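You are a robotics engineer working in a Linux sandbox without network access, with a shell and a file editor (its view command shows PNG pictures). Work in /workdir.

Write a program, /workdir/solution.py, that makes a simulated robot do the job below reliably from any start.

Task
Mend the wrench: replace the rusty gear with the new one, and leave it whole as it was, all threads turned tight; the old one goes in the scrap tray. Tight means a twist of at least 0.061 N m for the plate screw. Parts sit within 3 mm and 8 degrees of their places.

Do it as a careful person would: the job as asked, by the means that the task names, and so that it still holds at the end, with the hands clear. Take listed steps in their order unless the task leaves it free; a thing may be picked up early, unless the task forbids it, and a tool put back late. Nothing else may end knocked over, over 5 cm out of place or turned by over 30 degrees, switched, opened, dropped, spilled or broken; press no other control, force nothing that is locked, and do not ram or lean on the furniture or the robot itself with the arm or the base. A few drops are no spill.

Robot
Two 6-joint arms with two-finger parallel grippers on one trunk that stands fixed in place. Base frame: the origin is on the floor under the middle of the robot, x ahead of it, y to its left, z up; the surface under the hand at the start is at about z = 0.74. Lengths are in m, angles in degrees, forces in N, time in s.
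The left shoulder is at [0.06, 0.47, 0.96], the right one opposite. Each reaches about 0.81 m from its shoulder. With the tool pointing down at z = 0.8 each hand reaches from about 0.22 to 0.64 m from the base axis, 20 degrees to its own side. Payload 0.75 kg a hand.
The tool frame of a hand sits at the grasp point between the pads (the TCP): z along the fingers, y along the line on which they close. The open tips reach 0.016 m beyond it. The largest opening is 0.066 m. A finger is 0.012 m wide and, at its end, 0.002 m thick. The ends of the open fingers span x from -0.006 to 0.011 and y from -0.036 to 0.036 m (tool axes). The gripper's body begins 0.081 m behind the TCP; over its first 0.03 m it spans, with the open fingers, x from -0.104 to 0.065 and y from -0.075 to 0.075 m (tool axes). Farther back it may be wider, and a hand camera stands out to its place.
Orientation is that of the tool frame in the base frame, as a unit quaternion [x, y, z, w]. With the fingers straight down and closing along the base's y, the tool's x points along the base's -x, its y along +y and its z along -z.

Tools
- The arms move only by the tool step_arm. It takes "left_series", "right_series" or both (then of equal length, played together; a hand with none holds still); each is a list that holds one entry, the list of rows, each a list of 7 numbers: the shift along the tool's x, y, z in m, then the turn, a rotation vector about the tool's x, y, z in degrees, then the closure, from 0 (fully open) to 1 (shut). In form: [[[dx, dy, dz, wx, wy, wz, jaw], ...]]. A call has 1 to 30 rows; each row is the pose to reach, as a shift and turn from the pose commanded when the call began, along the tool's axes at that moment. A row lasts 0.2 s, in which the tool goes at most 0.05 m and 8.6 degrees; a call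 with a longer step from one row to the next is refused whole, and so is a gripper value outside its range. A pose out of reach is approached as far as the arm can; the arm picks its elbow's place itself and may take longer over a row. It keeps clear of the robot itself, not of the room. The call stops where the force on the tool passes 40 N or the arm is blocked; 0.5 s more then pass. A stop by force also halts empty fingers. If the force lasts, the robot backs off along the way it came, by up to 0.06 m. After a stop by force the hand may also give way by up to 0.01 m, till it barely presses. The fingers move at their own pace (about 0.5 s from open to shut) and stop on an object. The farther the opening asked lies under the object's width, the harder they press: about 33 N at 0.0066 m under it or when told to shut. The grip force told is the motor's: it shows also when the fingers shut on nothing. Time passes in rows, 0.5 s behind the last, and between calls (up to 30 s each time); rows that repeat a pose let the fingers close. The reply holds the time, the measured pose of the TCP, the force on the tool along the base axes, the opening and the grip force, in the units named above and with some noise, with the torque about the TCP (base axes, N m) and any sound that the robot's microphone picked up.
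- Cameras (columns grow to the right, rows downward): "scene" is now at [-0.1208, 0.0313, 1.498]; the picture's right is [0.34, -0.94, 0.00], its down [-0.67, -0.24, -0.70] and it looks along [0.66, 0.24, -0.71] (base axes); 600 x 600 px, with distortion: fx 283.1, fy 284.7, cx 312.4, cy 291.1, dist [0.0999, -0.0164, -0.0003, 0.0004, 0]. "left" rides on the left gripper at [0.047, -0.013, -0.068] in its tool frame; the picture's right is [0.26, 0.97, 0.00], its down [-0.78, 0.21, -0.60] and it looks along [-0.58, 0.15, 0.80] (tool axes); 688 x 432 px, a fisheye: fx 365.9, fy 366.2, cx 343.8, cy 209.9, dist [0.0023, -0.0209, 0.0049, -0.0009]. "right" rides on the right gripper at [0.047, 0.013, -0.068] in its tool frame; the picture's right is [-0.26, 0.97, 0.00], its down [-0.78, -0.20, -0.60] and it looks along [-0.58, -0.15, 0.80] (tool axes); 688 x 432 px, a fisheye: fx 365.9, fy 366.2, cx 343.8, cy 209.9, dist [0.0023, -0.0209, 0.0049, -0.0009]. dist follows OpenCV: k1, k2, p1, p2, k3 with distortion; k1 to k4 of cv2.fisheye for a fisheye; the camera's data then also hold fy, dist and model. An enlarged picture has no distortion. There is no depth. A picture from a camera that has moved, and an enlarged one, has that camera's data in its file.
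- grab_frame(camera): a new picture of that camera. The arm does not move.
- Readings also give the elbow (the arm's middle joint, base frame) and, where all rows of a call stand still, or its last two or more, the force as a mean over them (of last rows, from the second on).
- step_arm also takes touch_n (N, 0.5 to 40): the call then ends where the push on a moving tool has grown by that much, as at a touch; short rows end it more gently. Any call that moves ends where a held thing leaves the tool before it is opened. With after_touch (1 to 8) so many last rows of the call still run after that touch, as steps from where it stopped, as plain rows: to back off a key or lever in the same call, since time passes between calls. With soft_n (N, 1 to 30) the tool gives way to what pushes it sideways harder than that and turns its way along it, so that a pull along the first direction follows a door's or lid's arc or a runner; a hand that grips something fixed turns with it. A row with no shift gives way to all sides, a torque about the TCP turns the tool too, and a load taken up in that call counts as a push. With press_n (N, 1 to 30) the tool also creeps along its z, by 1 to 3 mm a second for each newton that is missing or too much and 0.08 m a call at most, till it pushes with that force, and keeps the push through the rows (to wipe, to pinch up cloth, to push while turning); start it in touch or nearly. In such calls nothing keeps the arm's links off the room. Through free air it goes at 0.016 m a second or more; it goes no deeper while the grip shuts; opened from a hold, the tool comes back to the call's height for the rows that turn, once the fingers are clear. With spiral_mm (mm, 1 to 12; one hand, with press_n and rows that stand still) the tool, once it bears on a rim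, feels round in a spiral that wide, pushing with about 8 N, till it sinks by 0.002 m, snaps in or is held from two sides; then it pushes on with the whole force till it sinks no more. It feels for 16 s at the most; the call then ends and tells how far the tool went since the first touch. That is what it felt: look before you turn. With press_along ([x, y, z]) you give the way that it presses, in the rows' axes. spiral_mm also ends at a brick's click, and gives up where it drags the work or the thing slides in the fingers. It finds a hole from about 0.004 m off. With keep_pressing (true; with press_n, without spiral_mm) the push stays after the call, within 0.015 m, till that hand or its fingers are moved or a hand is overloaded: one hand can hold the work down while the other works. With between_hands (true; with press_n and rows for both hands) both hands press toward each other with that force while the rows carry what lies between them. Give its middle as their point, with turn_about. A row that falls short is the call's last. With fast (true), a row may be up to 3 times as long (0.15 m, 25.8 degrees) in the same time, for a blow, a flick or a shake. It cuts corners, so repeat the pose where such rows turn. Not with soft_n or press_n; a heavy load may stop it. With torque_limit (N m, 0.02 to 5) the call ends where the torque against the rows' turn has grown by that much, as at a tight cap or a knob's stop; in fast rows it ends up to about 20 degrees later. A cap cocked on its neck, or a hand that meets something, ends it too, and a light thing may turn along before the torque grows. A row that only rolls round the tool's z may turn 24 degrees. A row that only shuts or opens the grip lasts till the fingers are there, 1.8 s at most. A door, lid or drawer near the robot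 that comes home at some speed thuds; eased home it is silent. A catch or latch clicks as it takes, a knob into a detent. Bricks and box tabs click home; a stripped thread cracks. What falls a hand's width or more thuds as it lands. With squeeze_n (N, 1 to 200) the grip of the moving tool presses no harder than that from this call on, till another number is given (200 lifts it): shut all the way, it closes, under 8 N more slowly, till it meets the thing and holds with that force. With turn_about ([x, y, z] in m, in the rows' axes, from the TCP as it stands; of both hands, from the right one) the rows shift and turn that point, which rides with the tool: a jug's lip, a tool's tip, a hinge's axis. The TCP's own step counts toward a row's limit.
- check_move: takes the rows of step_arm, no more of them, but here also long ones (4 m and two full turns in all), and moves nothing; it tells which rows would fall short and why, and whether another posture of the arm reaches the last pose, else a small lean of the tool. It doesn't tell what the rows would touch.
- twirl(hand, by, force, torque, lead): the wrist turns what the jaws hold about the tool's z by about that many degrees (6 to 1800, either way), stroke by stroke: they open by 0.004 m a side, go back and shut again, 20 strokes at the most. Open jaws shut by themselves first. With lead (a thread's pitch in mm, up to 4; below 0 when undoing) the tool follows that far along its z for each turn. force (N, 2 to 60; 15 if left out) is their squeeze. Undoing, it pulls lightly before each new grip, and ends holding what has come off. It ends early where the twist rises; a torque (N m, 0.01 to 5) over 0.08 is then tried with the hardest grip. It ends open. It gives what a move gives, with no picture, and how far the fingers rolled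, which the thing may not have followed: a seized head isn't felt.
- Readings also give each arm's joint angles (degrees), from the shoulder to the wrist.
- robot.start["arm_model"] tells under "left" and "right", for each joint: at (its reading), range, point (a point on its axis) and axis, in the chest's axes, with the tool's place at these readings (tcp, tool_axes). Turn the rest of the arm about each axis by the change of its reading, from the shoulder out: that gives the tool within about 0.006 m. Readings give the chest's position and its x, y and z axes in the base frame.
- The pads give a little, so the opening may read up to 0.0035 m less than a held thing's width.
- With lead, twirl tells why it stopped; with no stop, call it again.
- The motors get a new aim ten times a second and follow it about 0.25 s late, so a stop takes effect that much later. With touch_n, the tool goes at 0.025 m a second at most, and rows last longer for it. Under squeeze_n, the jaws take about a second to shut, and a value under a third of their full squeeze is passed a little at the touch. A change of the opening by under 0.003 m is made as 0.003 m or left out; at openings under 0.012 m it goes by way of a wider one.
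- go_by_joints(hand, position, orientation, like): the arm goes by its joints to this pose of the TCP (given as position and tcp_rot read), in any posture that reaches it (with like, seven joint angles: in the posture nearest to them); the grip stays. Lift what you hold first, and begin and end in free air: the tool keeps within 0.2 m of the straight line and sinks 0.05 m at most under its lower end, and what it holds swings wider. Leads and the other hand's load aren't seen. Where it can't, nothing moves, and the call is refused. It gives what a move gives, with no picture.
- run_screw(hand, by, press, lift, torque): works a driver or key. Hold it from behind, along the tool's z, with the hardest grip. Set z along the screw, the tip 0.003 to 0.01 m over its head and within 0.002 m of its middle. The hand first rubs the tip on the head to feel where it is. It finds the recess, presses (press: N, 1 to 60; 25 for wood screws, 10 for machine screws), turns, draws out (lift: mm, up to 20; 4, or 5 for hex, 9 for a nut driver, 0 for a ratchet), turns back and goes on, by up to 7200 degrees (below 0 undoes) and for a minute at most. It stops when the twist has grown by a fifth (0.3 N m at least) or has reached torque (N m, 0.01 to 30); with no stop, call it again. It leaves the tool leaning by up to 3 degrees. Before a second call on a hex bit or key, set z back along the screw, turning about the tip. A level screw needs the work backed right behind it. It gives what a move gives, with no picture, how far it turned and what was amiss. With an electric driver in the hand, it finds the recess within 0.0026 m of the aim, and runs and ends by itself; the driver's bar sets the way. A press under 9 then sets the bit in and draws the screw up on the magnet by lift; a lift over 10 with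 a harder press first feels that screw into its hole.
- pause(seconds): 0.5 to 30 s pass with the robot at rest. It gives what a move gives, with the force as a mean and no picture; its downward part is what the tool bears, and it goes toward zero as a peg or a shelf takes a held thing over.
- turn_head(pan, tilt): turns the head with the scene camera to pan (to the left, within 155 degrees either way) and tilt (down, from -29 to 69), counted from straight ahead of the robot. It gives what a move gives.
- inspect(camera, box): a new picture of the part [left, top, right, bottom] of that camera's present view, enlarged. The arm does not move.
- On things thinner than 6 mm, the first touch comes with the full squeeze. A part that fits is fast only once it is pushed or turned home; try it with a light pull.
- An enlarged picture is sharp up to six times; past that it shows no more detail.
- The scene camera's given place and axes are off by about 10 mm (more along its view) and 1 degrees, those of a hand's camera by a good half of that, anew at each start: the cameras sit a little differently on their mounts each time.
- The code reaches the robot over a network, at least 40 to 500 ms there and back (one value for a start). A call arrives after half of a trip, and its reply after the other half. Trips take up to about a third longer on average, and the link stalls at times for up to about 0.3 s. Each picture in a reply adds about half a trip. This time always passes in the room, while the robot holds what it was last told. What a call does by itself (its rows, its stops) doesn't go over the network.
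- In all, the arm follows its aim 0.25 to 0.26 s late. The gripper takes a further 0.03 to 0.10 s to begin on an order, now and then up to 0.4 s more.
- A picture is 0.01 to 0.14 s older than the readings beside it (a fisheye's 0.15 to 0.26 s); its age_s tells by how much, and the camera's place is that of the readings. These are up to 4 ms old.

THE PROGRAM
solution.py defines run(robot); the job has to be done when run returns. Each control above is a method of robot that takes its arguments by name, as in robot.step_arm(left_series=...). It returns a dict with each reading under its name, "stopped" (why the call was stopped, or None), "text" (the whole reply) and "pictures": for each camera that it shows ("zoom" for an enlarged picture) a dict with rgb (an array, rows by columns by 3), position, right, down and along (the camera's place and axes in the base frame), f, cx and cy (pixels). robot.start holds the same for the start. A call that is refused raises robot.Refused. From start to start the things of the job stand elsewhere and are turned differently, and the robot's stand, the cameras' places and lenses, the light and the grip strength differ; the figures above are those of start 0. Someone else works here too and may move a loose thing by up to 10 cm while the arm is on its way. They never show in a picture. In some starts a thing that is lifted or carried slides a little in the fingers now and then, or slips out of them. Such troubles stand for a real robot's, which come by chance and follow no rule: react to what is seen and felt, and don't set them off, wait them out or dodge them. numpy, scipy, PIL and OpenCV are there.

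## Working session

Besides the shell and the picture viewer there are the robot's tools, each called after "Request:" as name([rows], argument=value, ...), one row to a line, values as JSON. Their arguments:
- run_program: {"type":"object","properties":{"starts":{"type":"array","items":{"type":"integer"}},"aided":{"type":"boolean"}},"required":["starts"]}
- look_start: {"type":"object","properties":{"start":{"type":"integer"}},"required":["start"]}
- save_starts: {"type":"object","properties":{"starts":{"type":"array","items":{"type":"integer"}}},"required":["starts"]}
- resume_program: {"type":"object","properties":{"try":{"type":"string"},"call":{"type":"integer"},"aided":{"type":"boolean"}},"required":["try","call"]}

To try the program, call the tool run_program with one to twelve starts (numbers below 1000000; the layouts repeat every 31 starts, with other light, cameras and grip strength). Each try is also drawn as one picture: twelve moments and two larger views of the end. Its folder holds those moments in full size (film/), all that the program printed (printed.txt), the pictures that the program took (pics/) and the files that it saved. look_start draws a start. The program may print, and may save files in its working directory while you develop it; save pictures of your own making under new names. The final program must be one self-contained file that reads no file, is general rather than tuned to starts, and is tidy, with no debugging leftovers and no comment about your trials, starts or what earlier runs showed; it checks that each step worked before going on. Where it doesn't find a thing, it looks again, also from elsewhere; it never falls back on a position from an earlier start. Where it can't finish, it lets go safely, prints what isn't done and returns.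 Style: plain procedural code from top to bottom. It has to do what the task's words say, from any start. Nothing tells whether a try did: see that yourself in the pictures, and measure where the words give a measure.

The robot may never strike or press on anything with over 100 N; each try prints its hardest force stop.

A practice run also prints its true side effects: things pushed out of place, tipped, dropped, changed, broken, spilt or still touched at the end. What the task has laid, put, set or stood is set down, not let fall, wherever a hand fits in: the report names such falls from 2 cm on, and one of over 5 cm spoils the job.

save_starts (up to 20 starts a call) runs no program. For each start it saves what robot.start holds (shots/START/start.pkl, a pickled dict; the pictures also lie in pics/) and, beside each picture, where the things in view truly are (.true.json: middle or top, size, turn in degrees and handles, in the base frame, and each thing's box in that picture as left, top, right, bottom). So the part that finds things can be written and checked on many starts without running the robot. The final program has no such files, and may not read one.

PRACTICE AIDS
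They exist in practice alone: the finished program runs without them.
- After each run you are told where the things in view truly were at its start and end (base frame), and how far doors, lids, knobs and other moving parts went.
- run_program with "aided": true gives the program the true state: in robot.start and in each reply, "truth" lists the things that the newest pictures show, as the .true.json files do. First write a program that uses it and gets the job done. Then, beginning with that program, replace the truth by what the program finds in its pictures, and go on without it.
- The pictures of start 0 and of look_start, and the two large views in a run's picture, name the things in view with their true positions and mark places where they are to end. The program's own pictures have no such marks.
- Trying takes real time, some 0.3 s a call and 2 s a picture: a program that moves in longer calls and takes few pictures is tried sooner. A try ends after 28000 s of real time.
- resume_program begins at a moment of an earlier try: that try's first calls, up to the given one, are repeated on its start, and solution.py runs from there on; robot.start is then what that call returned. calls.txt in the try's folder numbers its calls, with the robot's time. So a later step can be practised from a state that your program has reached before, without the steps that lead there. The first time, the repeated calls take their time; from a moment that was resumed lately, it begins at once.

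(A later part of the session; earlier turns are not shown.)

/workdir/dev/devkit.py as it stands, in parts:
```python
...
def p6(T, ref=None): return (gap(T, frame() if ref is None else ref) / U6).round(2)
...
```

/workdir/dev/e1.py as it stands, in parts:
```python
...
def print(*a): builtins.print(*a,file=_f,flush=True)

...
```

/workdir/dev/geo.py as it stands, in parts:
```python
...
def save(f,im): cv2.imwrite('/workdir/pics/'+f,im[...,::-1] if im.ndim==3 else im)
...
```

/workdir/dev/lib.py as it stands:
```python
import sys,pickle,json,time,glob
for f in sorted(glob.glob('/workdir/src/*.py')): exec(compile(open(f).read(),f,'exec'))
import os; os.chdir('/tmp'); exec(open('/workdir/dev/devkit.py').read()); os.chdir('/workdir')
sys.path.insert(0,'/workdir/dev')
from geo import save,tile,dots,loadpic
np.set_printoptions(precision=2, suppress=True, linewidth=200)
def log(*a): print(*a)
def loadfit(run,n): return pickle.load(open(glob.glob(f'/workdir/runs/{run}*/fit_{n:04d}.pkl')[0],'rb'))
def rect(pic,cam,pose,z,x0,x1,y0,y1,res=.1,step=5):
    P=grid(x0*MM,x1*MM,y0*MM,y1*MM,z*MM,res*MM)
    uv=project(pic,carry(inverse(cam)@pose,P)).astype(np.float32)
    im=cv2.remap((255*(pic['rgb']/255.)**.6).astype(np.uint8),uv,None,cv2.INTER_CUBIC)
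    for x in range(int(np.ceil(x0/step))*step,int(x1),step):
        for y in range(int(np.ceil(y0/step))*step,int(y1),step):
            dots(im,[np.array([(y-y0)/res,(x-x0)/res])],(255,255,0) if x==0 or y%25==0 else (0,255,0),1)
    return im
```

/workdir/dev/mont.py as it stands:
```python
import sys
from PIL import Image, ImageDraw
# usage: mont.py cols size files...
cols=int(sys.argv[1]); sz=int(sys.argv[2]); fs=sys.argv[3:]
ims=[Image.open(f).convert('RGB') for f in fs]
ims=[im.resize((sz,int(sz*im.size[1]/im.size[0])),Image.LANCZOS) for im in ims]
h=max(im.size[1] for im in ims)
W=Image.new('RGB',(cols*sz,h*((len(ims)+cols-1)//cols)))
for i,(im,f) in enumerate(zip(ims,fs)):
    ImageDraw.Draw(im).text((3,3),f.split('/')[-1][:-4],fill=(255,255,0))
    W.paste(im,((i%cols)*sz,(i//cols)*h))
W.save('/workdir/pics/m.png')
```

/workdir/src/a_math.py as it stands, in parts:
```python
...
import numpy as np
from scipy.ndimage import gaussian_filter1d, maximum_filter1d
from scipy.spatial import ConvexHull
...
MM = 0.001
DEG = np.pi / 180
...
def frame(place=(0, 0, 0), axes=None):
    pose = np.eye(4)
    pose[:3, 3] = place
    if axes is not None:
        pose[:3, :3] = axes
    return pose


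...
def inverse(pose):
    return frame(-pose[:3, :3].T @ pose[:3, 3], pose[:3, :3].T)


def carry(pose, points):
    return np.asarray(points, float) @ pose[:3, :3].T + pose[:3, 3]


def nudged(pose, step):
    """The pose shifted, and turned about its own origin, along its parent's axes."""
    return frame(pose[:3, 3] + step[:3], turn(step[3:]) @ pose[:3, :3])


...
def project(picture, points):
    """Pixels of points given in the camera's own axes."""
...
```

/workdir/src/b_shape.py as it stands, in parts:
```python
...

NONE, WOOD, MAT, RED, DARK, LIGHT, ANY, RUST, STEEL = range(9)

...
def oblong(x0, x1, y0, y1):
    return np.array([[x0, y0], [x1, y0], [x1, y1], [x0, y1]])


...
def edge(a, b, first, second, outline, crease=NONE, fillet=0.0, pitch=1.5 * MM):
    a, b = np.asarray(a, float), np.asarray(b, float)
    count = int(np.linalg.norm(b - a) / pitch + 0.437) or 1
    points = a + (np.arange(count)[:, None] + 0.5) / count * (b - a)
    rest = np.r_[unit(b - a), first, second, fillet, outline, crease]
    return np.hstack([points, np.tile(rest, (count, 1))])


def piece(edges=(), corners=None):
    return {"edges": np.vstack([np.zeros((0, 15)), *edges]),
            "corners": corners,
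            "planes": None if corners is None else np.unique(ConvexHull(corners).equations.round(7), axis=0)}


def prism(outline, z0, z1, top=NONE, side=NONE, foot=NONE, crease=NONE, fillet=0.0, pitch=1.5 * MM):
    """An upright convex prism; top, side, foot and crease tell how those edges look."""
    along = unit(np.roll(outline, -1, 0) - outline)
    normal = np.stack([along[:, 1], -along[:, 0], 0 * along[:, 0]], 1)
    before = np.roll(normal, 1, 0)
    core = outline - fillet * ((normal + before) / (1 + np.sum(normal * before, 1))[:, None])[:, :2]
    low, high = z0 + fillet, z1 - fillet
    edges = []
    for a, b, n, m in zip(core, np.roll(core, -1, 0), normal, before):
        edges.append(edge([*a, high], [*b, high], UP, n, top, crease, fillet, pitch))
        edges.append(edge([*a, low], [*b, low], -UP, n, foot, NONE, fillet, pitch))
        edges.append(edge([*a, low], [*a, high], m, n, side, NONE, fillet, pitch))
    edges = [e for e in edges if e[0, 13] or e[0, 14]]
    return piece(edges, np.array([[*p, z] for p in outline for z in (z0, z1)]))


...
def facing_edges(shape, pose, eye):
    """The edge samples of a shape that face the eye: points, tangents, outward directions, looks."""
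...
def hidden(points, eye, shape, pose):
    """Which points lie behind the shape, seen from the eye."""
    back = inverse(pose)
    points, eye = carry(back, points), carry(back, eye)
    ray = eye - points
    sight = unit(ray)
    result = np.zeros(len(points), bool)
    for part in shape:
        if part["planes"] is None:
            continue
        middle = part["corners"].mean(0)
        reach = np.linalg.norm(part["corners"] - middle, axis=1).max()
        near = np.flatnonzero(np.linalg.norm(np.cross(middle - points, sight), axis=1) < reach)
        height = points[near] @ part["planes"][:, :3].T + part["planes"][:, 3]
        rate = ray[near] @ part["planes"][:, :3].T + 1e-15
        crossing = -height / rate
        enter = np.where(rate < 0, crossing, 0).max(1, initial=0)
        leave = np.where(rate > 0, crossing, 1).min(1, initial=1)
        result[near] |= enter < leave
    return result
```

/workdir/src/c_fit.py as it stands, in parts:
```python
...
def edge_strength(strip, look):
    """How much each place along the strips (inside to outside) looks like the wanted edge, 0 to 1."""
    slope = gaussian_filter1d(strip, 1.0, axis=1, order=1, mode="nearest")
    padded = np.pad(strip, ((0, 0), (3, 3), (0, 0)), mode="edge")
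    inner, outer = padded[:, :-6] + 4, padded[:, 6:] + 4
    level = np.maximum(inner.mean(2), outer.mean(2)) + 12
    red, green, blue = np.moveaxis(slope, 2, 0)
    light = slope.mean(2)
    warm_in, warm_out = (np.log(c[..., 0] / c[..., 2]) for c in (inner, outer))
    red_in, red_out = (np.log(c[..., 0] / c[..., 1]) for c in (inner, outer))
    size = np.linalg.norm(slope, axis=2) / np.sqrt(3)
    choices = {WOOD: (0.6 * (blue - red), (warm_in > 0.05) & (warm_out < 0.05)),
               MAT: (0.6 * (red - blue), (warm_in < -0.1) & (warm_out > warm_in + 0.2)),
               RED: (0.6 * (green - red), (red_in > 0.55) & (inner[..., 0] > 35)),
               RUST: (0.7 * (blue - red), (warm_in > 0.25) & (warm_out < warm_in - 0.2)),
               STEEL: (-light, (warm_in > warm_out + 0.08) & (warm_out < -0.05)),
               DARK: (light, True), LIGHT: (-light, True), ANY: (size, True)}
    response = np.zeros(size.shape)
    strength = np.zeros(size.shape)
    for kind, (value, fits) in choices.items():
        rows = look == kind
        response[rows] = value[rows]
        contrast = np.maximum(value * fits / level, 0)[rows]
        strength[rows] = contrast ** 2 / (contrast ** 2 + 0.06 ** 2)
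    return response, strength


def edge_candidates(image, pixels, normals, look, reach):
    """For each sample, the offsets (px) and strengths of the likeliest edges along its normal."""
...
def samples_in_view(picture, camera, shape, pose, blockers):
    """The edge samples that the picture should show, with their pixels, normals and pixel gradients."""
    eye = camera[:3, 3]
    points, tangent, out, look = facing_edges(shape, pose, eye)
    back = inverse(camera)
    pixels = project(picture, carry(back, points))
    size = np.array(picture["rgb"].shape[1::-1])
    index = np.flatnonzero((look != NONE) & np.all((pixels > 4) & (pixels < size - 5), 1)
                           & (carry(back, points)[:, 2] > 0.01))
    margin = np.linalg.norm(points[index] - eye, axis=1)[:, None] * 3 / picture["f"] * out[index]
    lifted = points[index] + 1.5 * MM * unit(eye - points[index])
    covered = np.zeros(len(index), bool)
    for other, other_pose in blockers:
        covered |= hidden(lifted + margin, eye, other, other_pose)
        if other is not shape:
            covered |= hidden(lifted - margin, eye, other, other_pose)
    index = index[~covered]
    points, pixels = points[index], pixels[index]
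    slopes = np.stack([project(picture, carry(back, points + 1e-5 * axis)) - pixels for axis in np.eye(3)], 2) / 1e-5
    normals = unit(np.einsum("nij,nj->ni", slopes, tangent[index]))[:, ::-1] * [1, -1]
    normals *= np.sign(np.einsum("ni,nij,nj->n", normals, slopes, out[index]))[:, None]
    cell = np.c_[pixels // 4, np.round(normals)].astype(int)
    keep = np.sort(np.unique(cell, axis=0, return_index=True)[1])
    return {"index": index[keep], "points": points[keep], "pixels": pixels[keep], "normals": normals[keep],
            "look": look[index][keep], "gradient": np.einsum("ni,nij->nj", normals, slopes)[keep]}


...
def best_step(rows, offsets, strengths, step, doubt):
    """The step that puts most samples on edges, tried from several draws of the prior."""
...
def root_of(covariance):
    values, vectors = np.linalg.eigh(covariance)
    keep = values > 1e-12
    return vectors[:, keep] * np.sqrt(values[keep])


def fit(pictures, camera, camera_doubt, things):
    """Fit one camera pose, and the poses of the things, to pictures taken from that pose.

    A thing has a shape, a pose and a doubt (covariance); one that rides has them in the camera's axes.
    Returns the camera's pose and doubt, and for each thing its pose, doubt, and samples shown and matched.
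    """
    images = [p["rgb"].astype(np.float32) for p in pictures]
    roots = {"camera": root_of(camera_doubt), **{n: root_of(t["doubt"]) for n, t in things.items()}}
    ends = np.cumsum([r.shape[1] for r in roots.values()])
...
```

```bash
cd /workdir; cat runs/016_start3/log.txt | sed -e 's/lag \[[^]]*\]//' | grep -v "screw .0.427" | cut -c1-190; ls runs/016_start3/pics | grep zoom.png
```

```text
[330] lift t 585.2 tool [-1.05  1.42 50.69  0.39  0.17 89.8 ]  F [3.94, -3.42, -6.62] T [-0.09, -0.03, -0.1] w 0.0342 29.9
[331] lift t 586.6 tool [-0.95  0.7  58.45  0.06 -0.09 89.9 ]  F [6.87, -6.67, -5.83] T [-0.01, -0.11, -0.05] w 0.0342 30.3
[332] lift t 588.1 tool [-0.98  0.64 66.39 -0.11 -0.22 89.9 ]  F [5.98, -5.8, -5.67] T [-0.07, -0.04, -0.05] w 0.0342 29.8
[333] lift t 589.6 tool [-1.93  1.55 71.91  0.03 -0.09 89.9 ]  F [1.75, -1.18, -7.13] T [-0.1, -0.09, -0.05] w 0.0342 29.8
[334] lift t 591.1 tool [-0.65  1.16 81.14 -0.27 -0.59 89.9 ]  F [3.51, -2.87, -6.18] T [0.03, 0.09, -0.06] w 0.0342 30.1
[335] lift t 592.6 tool [-0.85  0.62 88.5  -0.37 -0.55 89.9 ]  F [0.41, -0.01, -6.46] T [-0.03, -0.16, -0.04] w 0.0342 29.9
[336] lift t 594.1 tool [-1.36  1.21 95.65 -0.28 -0.43 90.  ]  F [0.69, 0.1, -6.62] T [-0.01, -0.12, -0.07] w 0.0342 30.3
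[339]  t 598.6 tool [-79.47 149.14  50.15  -0.3   -0.36  90.1 ]  F [-0.5, -1.4, 1.0] T [0.07, 0.1, 0.15] w 0.0342 30.3
[342] lower t 601.1 tool [-80.13 148.6   37.3   -0.24   0.14  90.4 ]  F [-0.94, -0.72, 1.54] T [0.12, 0.08, 0.03] w 0.0342 29.8
[343] lower t 602.5 tool [-79.98 148.64  30.7   -0.19   0.2   90.4 ]  F [-1.26, 0.34, 1.59] T [0.1, 0.04, 0.06] w 0.0342 30.0
[344] lower t 604.0 tool [-79.95 148.27  27.76  -0.18   0.22  90.4 ]  F [-1.62, 0.55, 2.24] T [0.12, 0.01, 0.06] w 0.0342 29.9
[345] lower t 605.5 tool [-79.85 148.18  27.56  -0.21   0.19  90.4 ]  F [-2.5, 1.01, 4.82] T [0.1, 0.01, 0.05] w 0.0342 29.8
[348] open t 608.6 tool [-79.65 148.78  27.46   0.03   0.14  90.2 ]  F [-0.17, 0.6, -0.36] T [0.0, 0.02, -0.04] w 0.0462 0.1
[349]    truth ratchet cover plate [0.334, 0.218, 0.766] -90.0 0 [0.76, 0.772]
[349]    truth plate screw [0.323, 0.186, 0.76] 9.0 0 [0.752, 0.769]
[349]    truth plate screw [0.347, 0.186, 0.76] -145.0 0 [0.752, 0.769]
[350] lift t 610.9 tool [-77.99 146.81  42.38  -0.81  -0.55  90.4 ]  F [2.3, -2.86, -4.75] T [-0.07, -0.11, 0.06] w 0.0462 0.1
[351] lift t 612.4 tool [-80.34 148.82  55.55  -0.54  -0.22  90.4 ]  F [0.04, -0.3, -5.3] T [-0.05, -0.12, 0.04] w 0.0462 0.1
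[352] lift t 613.9 tool [-80.2  147.7   69.06  -1.1   -0.58  90.  ]  F [-0.85, 0.17, -5.28] T [-0.04, -0.1, 0.02] w 0.0462 0.2
[354] look cam [-0.72  0.43  0.21  0.04  0.12 -0.04] {'board': '122/122', 'plate': '249/254'}
[354]      plate at [-81.22 148.4    8.     0.     0.     0.29] sd [0.11 0.12 0.   0.   0.   0.17] surprise 0.7
[355] lower t 616.7 tool [-79.27 146.61  61.92  -1.03  -0.43  90.  ]  F [-5.14, 4.21, 1.81] T [0.02, 0.01, 0.08] w 0.0462 0.2
[356] lower t 618.2 tool [-81.09 148.14  49.99  -0.29   0.45  90.  ]  F [-4.91, 4.29, 2.17] T [0.03, 0.09, -0.03] w 0.0462 0.1
[357] lower t 619.6 tool [-79.14 146.46  41.52  -0.57   0.07  90.  ]  F [-1.59, 1.57, 2.55] T [0.06, 0.09, -0.07] w 0.0462 0.0
[358] lower t 621.1 tool [-79.93 147.57  35.64  -0.19   0.36  90.2 ]  F [0.06, -0.05, 3.22] T [0.06, -0.03, 0.01] w 0.0462 0.0
[359] lower t 622.6 tool [-80.18 148.55  32.48   0.09   0.26  90.  ]  F [2.43, 0.0, 2.98] T [0.04, 0.12, -0.09] w 0.0462 0.1
[360] lower t 624.0 tool [-80.54 148.86  29.73   0.02   0.17  90.  ]  F [2.14, -0.03, 2.93] T [0.07, 0.12, -0.05] w 0.0462 0.0
[361] lower t 625.5 tool [-80.93 148.44  28.8    0.04   0.2   90.  ]  F [1.78, -0.13, 3.14] T [0.02, 0.11, -0.05] w 0.0462 0.0
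[362] shut t 627.2 tool [-81.3  148.    28.83  -0.11   0.28  89.7 ]  F [0.6, 0.21, 3.99] T [0.11, -0.17, 0.1] w 0.0342 30.0
[362] [  0.43  -0.18 -20.82  -0.14  -0.3  -89.4 ]
[363] lift t 628.7 tool [-80.9  148.67  42.41  -0.18  -0.2   89.7 ]  F [6.34, -4.05, -5.73] T [0.04, 0.08, -0.01] w 0.0342 30.3
[364] lift t 630.1 tool [-81.38 148.76  55.5   -0.46  -0.4   90.  ]  F [4.87, -3.32, -6.03] T [-0.06, -0.13, -0.07] w 0.0342 29.9
[366] look cam [-0.17  0.01  0.48 -0.    0.06  0.02] {'board': '64/64', 'plate': '202/202'}
[366]      plate in hand [ -0.02   0.21 -21.64  -0.21  -0.11 -89.69] sd [0.14 0.22 0.27 0.64 0.49 0.42] surprise 1.0
[369]  t 636.1 tool [-1.35 -1.17 91.32  0.23  0.1  90.  ]  F [-0.4, -1.6, 0.2] T [0.12, 0.0, 0.08] w 0.0342 30.0
[371] look cam [-0.71 -0.07  0.26 -0.02 -0.13  0.01] {'board': '296/309', 'plate': '195/203'}
[371]      body at [0. 0. 0. 0. 0. 0.] sd [1.  1.  0.  0.  0.  0.3] surprise 0.0
[371]      plate in hand [  0.01   0.2  -21.59  -0.26  -0.12 -89.64] sd [0.14 0.23 0.28 0.67 0.5  0.43] surprise 1.0
[371] CHECKPOINT over
[372] lower t 639.1 tool [-1.9   1.18 80.05  0.61  0.26 89.9 ]  F [-0.22, -0.48, 1.82] T [0.13, 0.01, -0.04] w 0.0342 30.4
[373] lower t 640.6 tool [-1.07  1.61 72.82  0.63  0.53 90.2 ]  F [-4.77, 3.83, 0.92] T [0.12, 0.02, 0.07] w 0.0342 29.9
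[374] lower t 642.0 tool [-0.23  0.11 69.15  0.18  0.36 90.1 ]  F [-2.04, 1.29, 0.61] T [0.16, 0.05, 0.07] w 0.0342 30.7
[377] lower t 644.5 tool [-0.02 -0.1  67.96  0.05  0.21 90.  ]  F [-0.07, -1.22, 2.17] T [0.17, 0.05, 0.09] w 0.0342 29.9
[378] lower t 646.0 tool [-0.42  0.11 65.14  0.19  0.37 90.1 ]  F [-0.45, -0.64, 1.58] T [0.1, 0.09, 0.1] w 0.0342 29.2
[379] lower t 647.5 tool [-0.39  0.08 63.62  0.2   0.38 90.1 ]  F [-0.06, -0.37, 1.64] T [0.07, 0.09, 0.11] w 0.0342 30.5
[382] lower t 650.0 tool [-0.23  0.14 60.95  0.13  0.3  90.1 ]  F [0.61, -1.61, 1.6] T [0.1, 0.11, 0.13] w 0.0342 30.0
[383] lower t 651.5 tool [-0.3   0.32 58.11  0.23  0.39 90.1 ]  F [-0.15, -0.46, 1.94] T [0.03, 0.11, 0.1] w 0.0342 30.1
[386] lower t 654.0 tool [-0.7   0.44 55.68  0.18  0.36 90.1 ]  F [0.68, -1.33, 1.92] T [0.07, 0.08, 0.04] w 0.0342 30.0
[387] lower t 655.4 tool [-0.47  0.13 53.59  0.13  0.31 90.1 ]  F [0.66, -0.79, 1.75] T [0.02, 0.1, 0.09] w 0.0342 29.8
[390] lower t 658.0 tool [-0.57  0.43 50.18  0.13  0.3  90.1 ]  F [0.7, -1.36, 1.76] T [0.06, 0.13, 0.06] w 0.0342 30.1
[391] lower t 659.4 tool [-0.43  0.39 49.29  0.15  0.32 90.1 ]  F [-3.86, 3.9, 4.47] T [0.09, 0.03, 0.05] w 0.0342 29.8
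[392] lower t 660.9 tool [-0.01 -0.01 49.18 -0.01  0.16 90.1 ]  F [1.64, -2.32, 8.56] T [0.11, 0.21, 0.05] w 0.0342 30.1
[395] open t 664.1 tool [-0.02  0.1  49.2   0.02  0.19 90.1 ]  F [-0.88, 0.81, 0.15] T [-0.1, -0.05, 0.01] w 0.0462 0.1
[396]    truth ratchet cover plate [0.415, 0.07, 0.786] -90.0 0 [0.78, 0.792]
[396]    truth plate screw [0.4, 0.038, 0.787] 13.0 25 [0.778, 0.797]
[396]    truth plate screw [0.424, 0.039, 0.787] -124.0 34 [0.777, 0.797]
[397] lift t 666.0 tool [-1.01  1.32 57.1   0.12  0.29 90.1 ]  F [7.86, -8.91, -4.13] T [-0.13, -0.03, 0.03] w 0.0462 0.0
[398] lift t 667.6 tool [-0.48  0.72 69.03 -0.26 -0.2  90.  ]  F [8.41, -9.35, -3.44] T [-0.08, 0.01, -0.01] w 0.0462 0.1
[399] lift t 669.0 tool [-0.31  0.73 80.99 -0.59 -0.52 90.  ]  F [7.25, -7.5, -3.42] T [-0.01, 0.1, -0.04] w 0.0462 0.1
[400] lift t 670.5 tool [-2.09  2.5  88.03 -0.15 -0.13 89.9 ]  F [0.56, -0.7, -4.66] T [-0.15, -0.03, 0.01] w 0.0462 0.0
[404] CHECKPOINT on
[405] lower t 675.6 tool [-11.46 -51.02  74.9    0.43   0.13 110.1 ]  F [-1.2, 1.98, 2.51] T [0.06, 0.05, 0.09] w 0.0162 0.1
[406] lower t 677.0 tool [-12.32 -50.15  62.38   1.01   0.6  110.  ]  F [0.34, 0.03, 2.81] T [0.0, 0.08, 0.06] w 0.0162 0.1
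[407] lower t 678.5 tool [-13.78 -50.56  55.78   0.8    0.53 109.9 ]  F [1.32, -2.66, 4.05] T [0.12, 0.07, 0.08] w 0.0165 0.6
[408] lower t 680.0 tool [-13.79 -51.03  55.37   0.71   0.53 109.9 ]  F [-4.47, 3.8, 6.59] T [0.09, 0.09, 0.06] w 0.0165 0.6
[409] stroke t 684.1 tool [-11.57 -48.66  51.63   1.02   0.24 150.7 ]  F [-1.9, 1.3, 2.6] T [-0.02, -0.09, 0.06] w 0.0 23.2
[410]    truth plate screw [0.403, 0.035, 0.785] -30.0 26 [0.775, 0.795]
[411] stroke t 692.8 tool [-14.71 -48.5   47.8    1.54   0.68 150.5 ]  F [1.7, -3.2, 4.1] T [-0.07, -0.11, 0.15] w 0.0069 29.8
[412]    truth plate screw [0.402, 0.039, 0.785] -180.0 0 [0.776, 0.793]
[412]    truth plate screw [0.426, 0.038, 0.785] -32.0 0 [0.777, 0.794]
[413] stroke t 701.4 tool [-12.82 -49.55  47.81   1.06   0.43 150.6 ]  F [4.2, -5.9, 1.3] T [0.04, -0.01, 0.11] w 0.0069 30.0
[414]    truth plate screw [0.402, 0.039, 0.784] -130.0 0 [0.775, 0.792]
[414]    truth plate screw [0.426, 0.039, 0.785] -32.0 0 [0.777, 0.794]
[415] stroke t 709.9 tool [-11.88 -49.96  47.74   0.9    0.34 150.6 ]  F [4.4, -6.0, 0.0] T [0.1, -0.11, 0.1] w 0.0069 30.1
[416]    truth plate screw [0.402, 0.039, 0.783] -66.0 0 [0.775, 0.792]
[416]    truth plate screw [0.426, 0.039, 0.785] -32.0 0 [0.777, 0.794]
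[417] stroke t 719.0 tool [-13.98 -48.86  47.74   1.39   0.56 150.  ]  F [3.0, -4.2, 3.3] T [-0.01, -0.12, 0.15] w 0.0069 30.2
[418]    truth plate screw [0.402, 0.039, 0.783] -4.0 0 [0.774, 0.791]
[418]    truth plate screw [0.426, 0.039, 0.785] -32.0 0 [0.777, 0.794]
[419] stroke t 727.2 tool [-12.21 -42.91  48.27   2.21   1.01 150.8 ]  F [-2.8, 5.1, 4.9] T [0.2, 0.1, 0.07] w 0.0 20.9
[420]    truth plate screw [0.403, 0.037, 0.783] -61.0 0 [0.774, 0.791]
[421] stroke t 739.5 tool [-13.37 -50.2   48.7    1.07   0.27 150.3 ]  F [4.6, -7.0, 3.4] T [0.01, 0.04, 0.09] w 0.0069 30.3
[422]    truth plate screw [0.402, 0.037, 0.782] -57.0 0 [0.773, 0.79]
[422]    truth plate screw [0.426, 0.037, 0.785] -32.0 0 [0.777, 0.794]
[423] stroke t 747.9 tool [-14.55 -48.94  47.9    1.43   0.7  150.3 ]  F [2.4, -3.6, 3.2] T [-0.13, -0.18, 0.12] w 0.0072 30.2
[424]    truth plate screw [0.402, 0.038, 0.781] 18.0 0 [0.773, 0.79]
[424]    truth plate screw [0.426, 0.038, 0.785] -32.0 0 [0.777, 0.794]
[425] stroke t 756.5 tool [ -8.96 -44.63  47.71   1.58   0.39 151.1 ]  F [1.9, -1.6, 1.5] T [0.01, -0.02, 0.1] w 0.0 23.8
[426]    truth plate screw [0.403, 0.037, 0.781] -65.0 0 [0.772, 0.789]
[427] stroke t 769.3 tool [-10.58 -51.01  47.66   0.6    0.01 150.7 ]  F [-2.5, 3.6, -0.7] T [-0.3, -0.24, 0.17] w 0.0072 29.8
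[428]    truth plate screw [0.402, 0.038, 0.78] 89.0 0 [0.772, 0.789]
[428]    truth plate screw [0.426, 0.038, 0.785] -32.0 0 [0.777, 0.794]
[429] stroke t 777.9 tool [-11.   -43.89  47.68   1.98   0.83 150.8 ]  F [-2.2, 5.8, 3.5] T [0.11, 0.05, 0.1] w 0.0 23.0
[430]    truth plate screw [0.403, 0.038, 0.78] 88.0 0 [0.772, 0.789]
[431] stroke t 790.4 tool [-10.34 -51.45  49.55   0.42  -0.06 151.  ]  F [7.4, -11.7, 0.5] T [0.1, 0.03, 0.19] w 0.0066 30.1
[432]    truth plate screw [0.402, 0.038, 0.78] 82.0 0 [0.772, 0.789]
[432]    truth plate screw [0.426, 0.038, 0.785] -32.0 0 [0.777, 0.794]
[433] step_arm STOP stopped in row 30 (left hand): the held thing left the tool; the commanded pose is now the measured one ['stopped in row 30 (left hand): the held thing left the tool; the
[433] stroke t 799.6 tool [ -6.46 -46.81  47.81   1.    -0.09 151.1 ]  F [1.7, -2.3, 0.3] T [0.13, 0.04, 0.03] w 0.0 23.4
[434]    truth plate screw [0.402, 0.038, 0.78] 82.0 0 [0.772, 0.789]
[434]    truth plate screw [0.426, 0.038, 0.785] -32.0 0 [0.777, 0.794]
[435] stroke t 807.8 tool [ -5.91 -52.27  48.87  -0.02  -0.88 152.2 ]  F [5.0, -8.7, -5.6] T [-0.12, 0.09, 0.13] w 0.0 23.5
[436]    truth plate screw [0.403, 0.038, 0.78] 81.0 0 [0.772, 0.789]
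[438] CHECKPOINT tight
386_zoom.png
398_zoom.png
404_zoom.png
412_zoom.png
424_zoom.png
429_zoom.png
434_zoom.png
440_zoom.png
444_zoom.png
448_zoom.png
453_zoom.png
462_zoom.png
500_zoom.png
```

```bash
cd /workdir && python3 dev/mont.py 4 400 runs/016_start3/pics/{398,404,412,424,429,434,440,444,448,453,462,500}_zoom.png
```

```text
(no output)
```

View /workdir/pics/m.png

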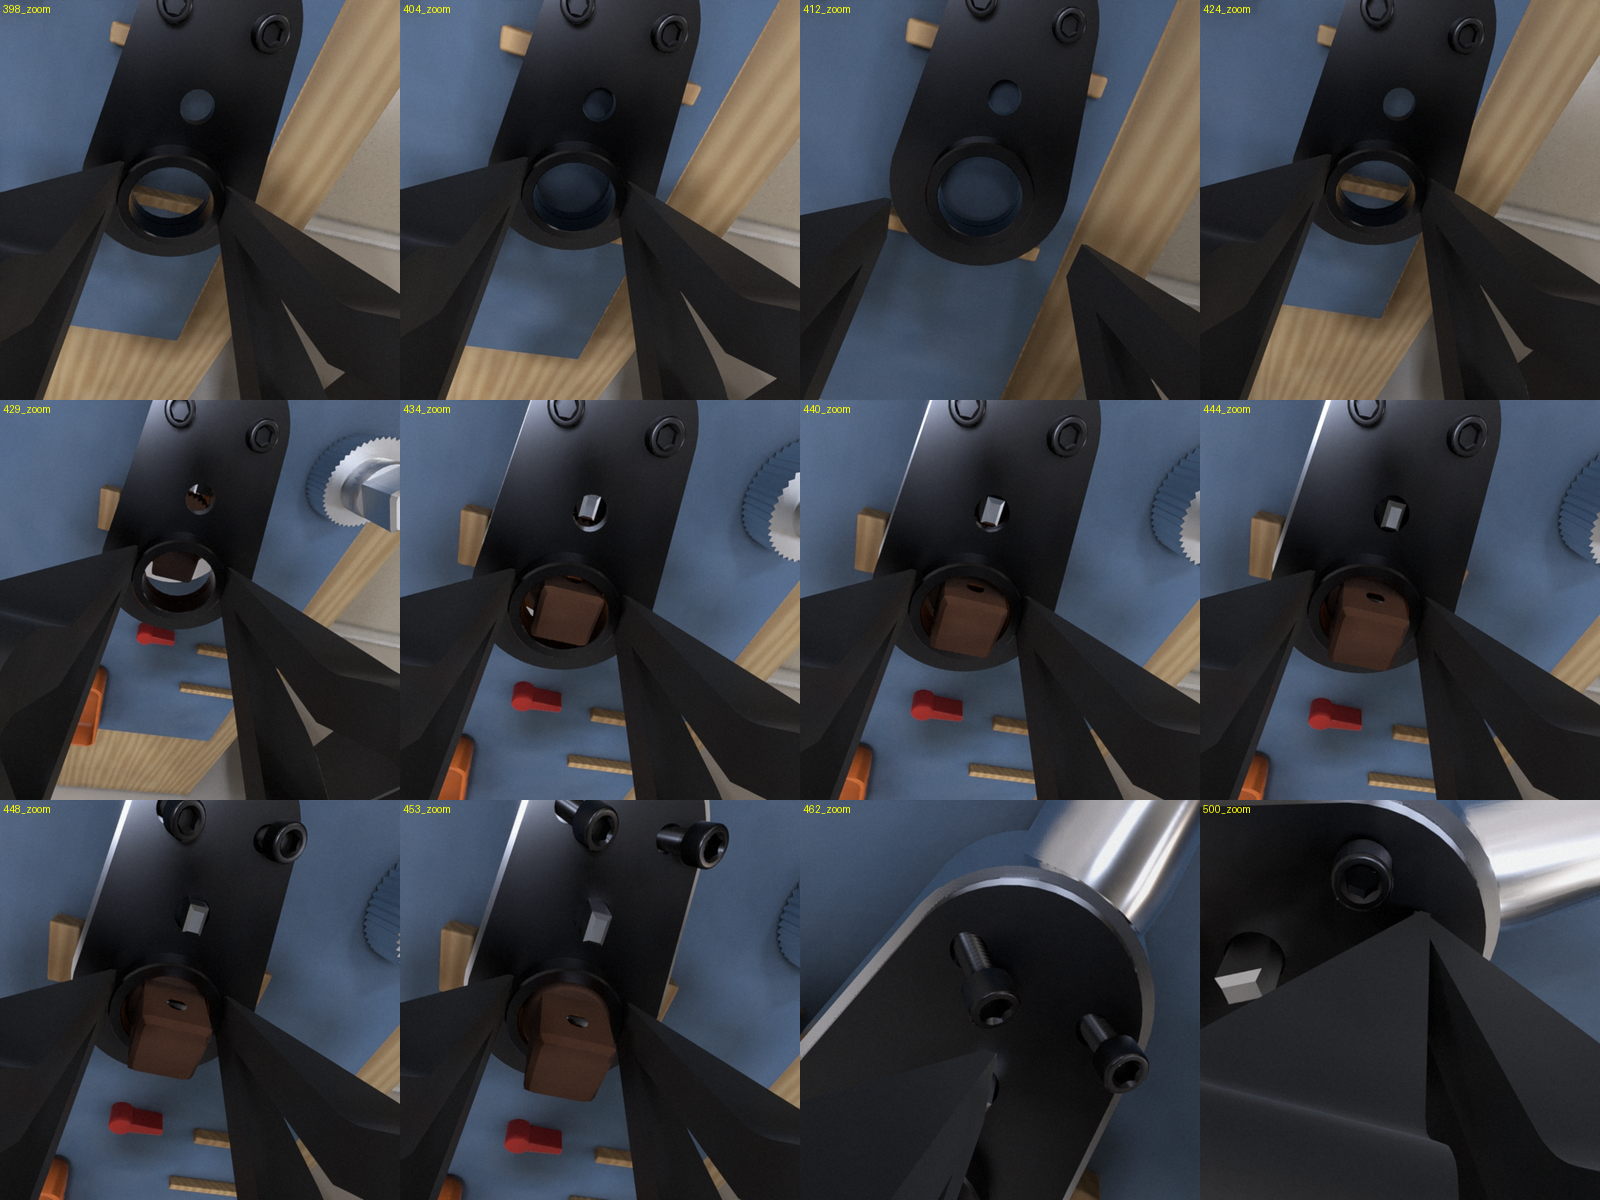

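```bash
cd /workdir && python3 dev/mont.py 3 520 runs/015_start3/pics/{447,452,457,464,471}_zoom.png runs/015_start3/ov_0393_1.jpg
```

```text
(no output)
```

View /workdir/pics/m.png

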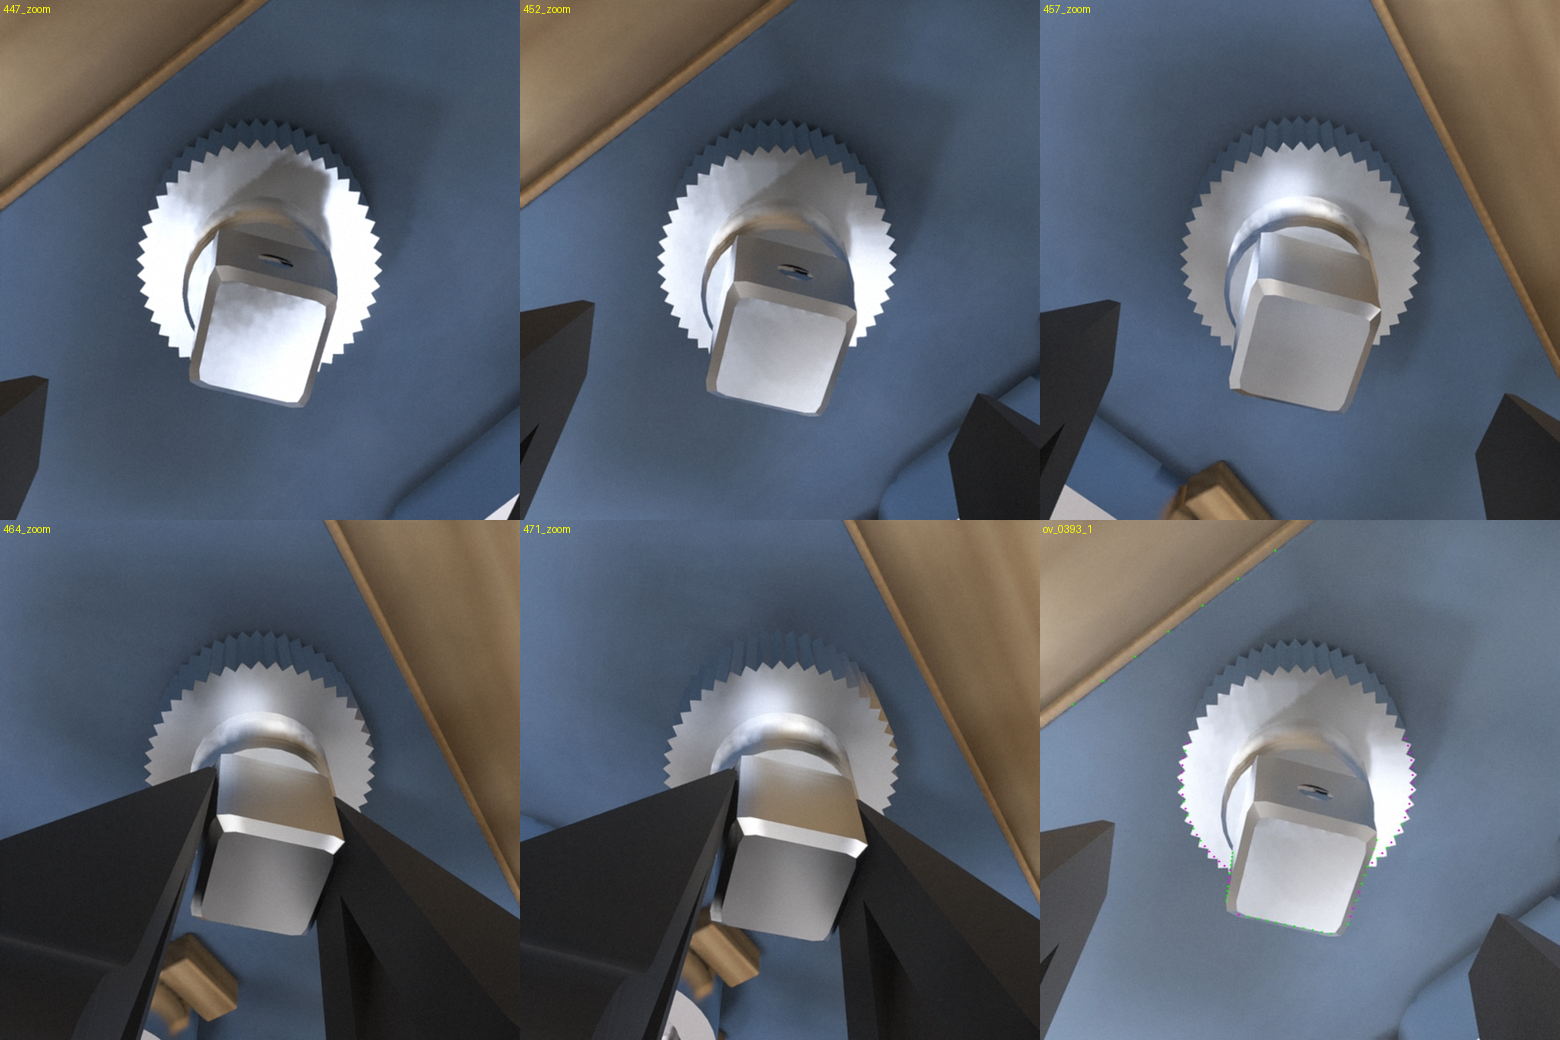

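```bash
cd /workdir && cat > dev/t12.py <<'EOF'
exec(open('/workdir/dev/lib.py').read())
from scipy.optimize import least_squares
for n in (388,393,398):
    d=loadfit('015',n); pic=d['pictures'][1]; cam=d['result']['camera']['pose']; P=d['result']['gear']['pose']
    a=np.arange(0,360,.25)*DEG; r=np.arange(17,25,.02)*MM
    pts=np.stack(np.broadcast_arrays(r*np.cos(a)[:,None],r*np.sin(a)[:,None],21.5*MM),-1)
    uv=project(pic,carry(inverse(cam)@P,pts)).astype(np.float32)
    im=cv2.remap(pic['rgb'].astype(np.float32),uv,None,cv2.INTER_LINEAR)[...,0]
    g=-gaussian_filter1d(im,5,axis=1,order=1); R=r[g.argmax(1)]/MM
    ok=~hidden(carry(P,pts[:,100]+[0,0,.001]),cam[:3,3],[prism(oblong(-11,11,-11,11)*MM,.034,.056)],P)&(g.max(1)>.3)
    best=max(range(40,60),key=lambda N:abs(np.sum((R-R[ok].mean())[ok]*np.exp(1j*N*a[ok]))))
    ph=np.angle(np.sum((R-R[ok].mean())[ok]*np.exp(1j*best*a[ok])))/best
    def f(x): return (x[0]+x[1]*np.cos(a)+x[2]*np.sin(a)+x[3]*(1-2*np.abs((best*(a-x[4]+(x[1]*np.sin(a)-x[2]*np.cos(a))/21)/np.pi+1)%2-1))-R)[ok]
    s=least_squares(f,[20.7,0,0,.7,ph],loss='soft_l1',f_scale=.1)
    print(n,best,s.x[:4],s.x[4]/DEG,np.median(np.abs(s.fun)),p6(P),carry(inverse(P),cam[:3,3])/MM, pic['rgb'].shape)
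ims=[]
for n in (388,393,398):
    d=loadfit('015',n); pic=d['pictures'][1]; cam=d['result']['camera']['pose']; P=d['result']['gear']['pose']
    ims.append(rect(pic,cam,P,55,-12,12,-12,12,.05,4))
save('/workdir/pics/m.png',np.hstack(ims)) if 0 else cv2.imwrite('/workdir/pics/m.png',np.hstack(ims)[...,::-1])
EOF
python3 dev/t12.py
```

```text
388 48 [21.13 -0.08  0.03  0.68] -0.28791092995158746 0.01992289790504742 [-90.68 -46.22   0.     0.     0.    42.64] [-13.22  49.22 185.4 ] (688, 688, 3)
393 47 [20.83 -0.1  -0.13  0.63] -3.1780970050481656 0.12965866667757275 [-91.24 -46.17   0.     0.     0.    43.05] [-13.98  48.43 151.4 ] (688, 688, 3)
398 48 [21.11  0.07  0.09  0.69] -0.8948422716824171 0.01882497733908295 [-90.86 -46.27   0.     0.     0.    43.27] [-48.75 -14.14 151.87] (688, 688, 3)
```

View /workdir/pics/m.png

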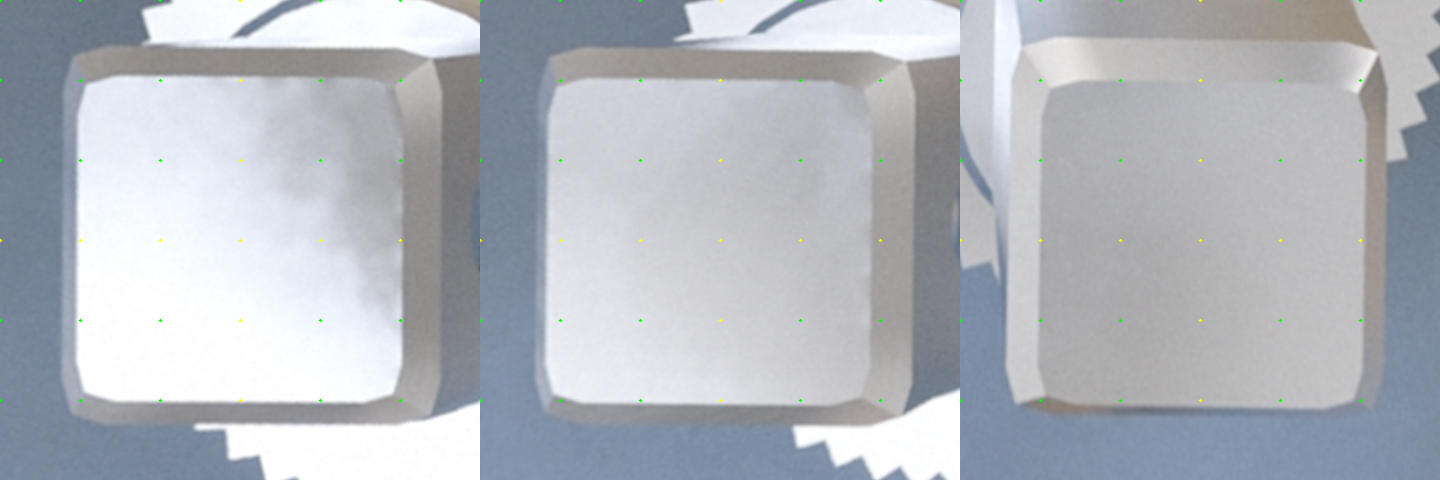

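```bash
cd /workdir && cp -r src src_v1 && python3 - <<'EOF'
s=open('src/c_fit.py').read()
a=s.index('def fit(')
s=s[:a]+'''def poses_after(things, roots, step):
    """Each thing's pose on the board after the step, and the axes of what it is on."""
    poses, axes = {None: frame()}, {}
    while len(axes) < len(things):
        for name, thing in things.items():
            if name not in poses and thing["on"] in poses:
                poses[name] = poses[thing["on"]] @ nudged(thing["pose"], roots[name] @ step)
                axes[name] = poses[thing["on"]][:3, :3]
    return poses, axes


def pixel_slopes(seen, name, things, roots, poses, axes):
    """How the samples move across their edges with the step, if they are fixed to this thing."""
    rows = 0
    while name is not None:
        lever = np.cross(seen["points"] - poses[name][:3, 3], seen["gradient"])
        rows = rows + np.hstack([seen["gradient"] @ axes[name], lever @ axes[name]]) @ roots[name]
        name = things[name]["on"]
    return rows


def fit(pictures, things):
    """Fit the poses of the things, one of which is the "camera", to pictures taken from one place.

    A thing has a shape, the name of the thing it is on, its pose there and a doubt (covariance).
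    Returns for each its pose and doubt, how many samples were shown, and the share that met an edge.
    """
    images = [p["rgb"].astype(np.float32) for p in pictures]
    roots = dict(zip(things, np.split(block_diag(*[root_of(t["doubt"]) for t in things.values()]), len(things))))
    step = np.zeros(roots["camera"].shape[1])
    normal, owners, match, doubt = np.eye(len(step)), np.array([""]), np.zeros(1), None
    for _ in range(7):
        poses, axes = poses_after(things, roots, step)
        blockers = [(t["shape"], poses[n]) for n, t in things.items() if t["shape"]]
        batches = []
        for picture, image in zip(pictures, images):
            for name, thing in things.items():
                seen = samples_in_view(picture, poses["camera"], thing["shape"], poses[name], blockers)
                if seen:
                    rows, own = (pixel_slopes(seen, n, things, roots, poses, axes) for n in (name, "camera"))
                    batches.append((name, image, seen, rows - own))
        if not batches:
            break
        rows = np.vstack([b[3] for b in batches])
        owners = np.concatenate([[b[0]] * len(b[3]) for b in batches])
        doubts = [doubt or np.median(np.linalg.norm(b[3], axis=1)) for b in batches]
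        found = [edge_candidates(image, seen["pixels"], seen["normals"], seen["look"], int(np.clip(2.5 * d, 5, 90)))
                 for (_, image, seen, _), d in zip(batches, doubts)]
        offsets = np.vstack([f[0] for f in found]) + (rows @ step)[:, None]
        before = step
        step, normal, match = best_step(rows, offsets, np.vstack([f[1] for f in found]), step, max(doubts))
        moved = np.abs(rows @ (step - before)).max()
        if moved < 1 and max(doubts) <= 3:
            break
        doubt = min(max(doubts) / 2, max(moved / 3, 2))
    covariance = np.linalg.inv(normal)
    return {name: {"pose": nudged(thing["pose"], roots[name] @ step),
                   "doubt": roots[name] @ covariance @ roots[name].T,
                   "shown": int(np.sum(owners == name)),
                   "share": np.sum(match[owners == name] > 0.2) / max(np.sum(owners == name), 20)}
            for name, thing in things.items()}
'''
s=s.replace('''    eye = camera[:3, 3]
    points, tangent, out, look = facing_edges(shape, pose, eye)''','''    if not shape:
        return None
    eye = camera[:3, 3]
    points, tangent, out, look = facing_edges(shape, pose, eye)''')
s=s.replace('''    for other, other_pose in blockers:
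        covered |= hidden(lifted + margin, eye, other, other_pose)
        if other is not shape:
            covered |= hidden(lifted - margin, eye, other, other_pose)
    index = index[~covered]
''','''    for other, other_pose in blockers:
        outside, inside = np.split(hidden(np.vstack([lifted + margin, lifted - margin]), eye, other, other_pose), 2)
        covered |= outside if other_pose is pose else outside | inside
    index = index[~covered]
    if not len(index):
        return None
''')
s=s.replace("    cell = np.c_[pixels // 4, np.round(normals)].astype(int)\n    keep = np.sort(np.unique(cell, axis=0, return_index=True)[1])","    keep = np.sort(np.unique(np.c_[pixels // 4, np.round(normals)].astype(int), axis=0, return_index=True)[1])")
s=s.replace('{"index": index[keep], "points"','{"points"')
s=s.replace("               STEEL: (-light, (warm_in > warm_out + 0.08) & (warm_out < -0.05)),\n","")
open('src/c_fit.py','w').write(s)
s=open('src/a_math.py').read()
s=s.replace("from scipy.ndimage","from scipy.linalg import block_diag\nfrom scipy.ndimage")
open('src/a_math.py','w').write(s)
s=open('src/b_shape.py').read()
s=s.replace("RUST, STEEL = range(9)","RUST = range(8)")
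s=s.replace('''        middle = part["corners"].mean(0)
        reach = np.linalg.norm(part["corners"] - middle, axis=1).max()
        near = np.flatnonzero(np.linalg.norm(np.cross(middle - points, sight), axis=1) < reach)
''','''        to_eye = eye - part["middle"]
        near = np.flatnonzero((sight @ to_eye) ** 2 > to_eye @ to_eye - part["reach"] ** 2)
        if not len(near):
            continue
''')
s=s.replace('''    for part in shape:
        if part["planes"] is None:
            continue
''','''    for part in solids(shape):
''')
a=s.index('def piece('); b=s.index('def prism(')
s=s[:a]+'''def piece(edges=(), corners=None):
    part = {"edges": np.vstack([np.zeros((0, 15)), *edges])}
    if corners is not None:
        part.update(corners=corners, planes=np.unique(ConvexHull(corners).equations.round(7), axis=0),
                    middle=corners.mean(0), reach=np.linalg.norm(corners - corners.mean(0), axis=1).max())
    return part


def solids(shape):
    return [part for part in shape if "corners" in part]


'''+s[b:]
open('src/b_shape.py','w').write(s)
EOF
python3 dev/mont.py 3 520 runs/014_start3/pics/{451_zoom,461_zoom,467_zoom,472_zoom,477_zoom}.png $(ls runs/008_start3/pics/*zoom.png | head -1)
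```

```text
(no output)
```

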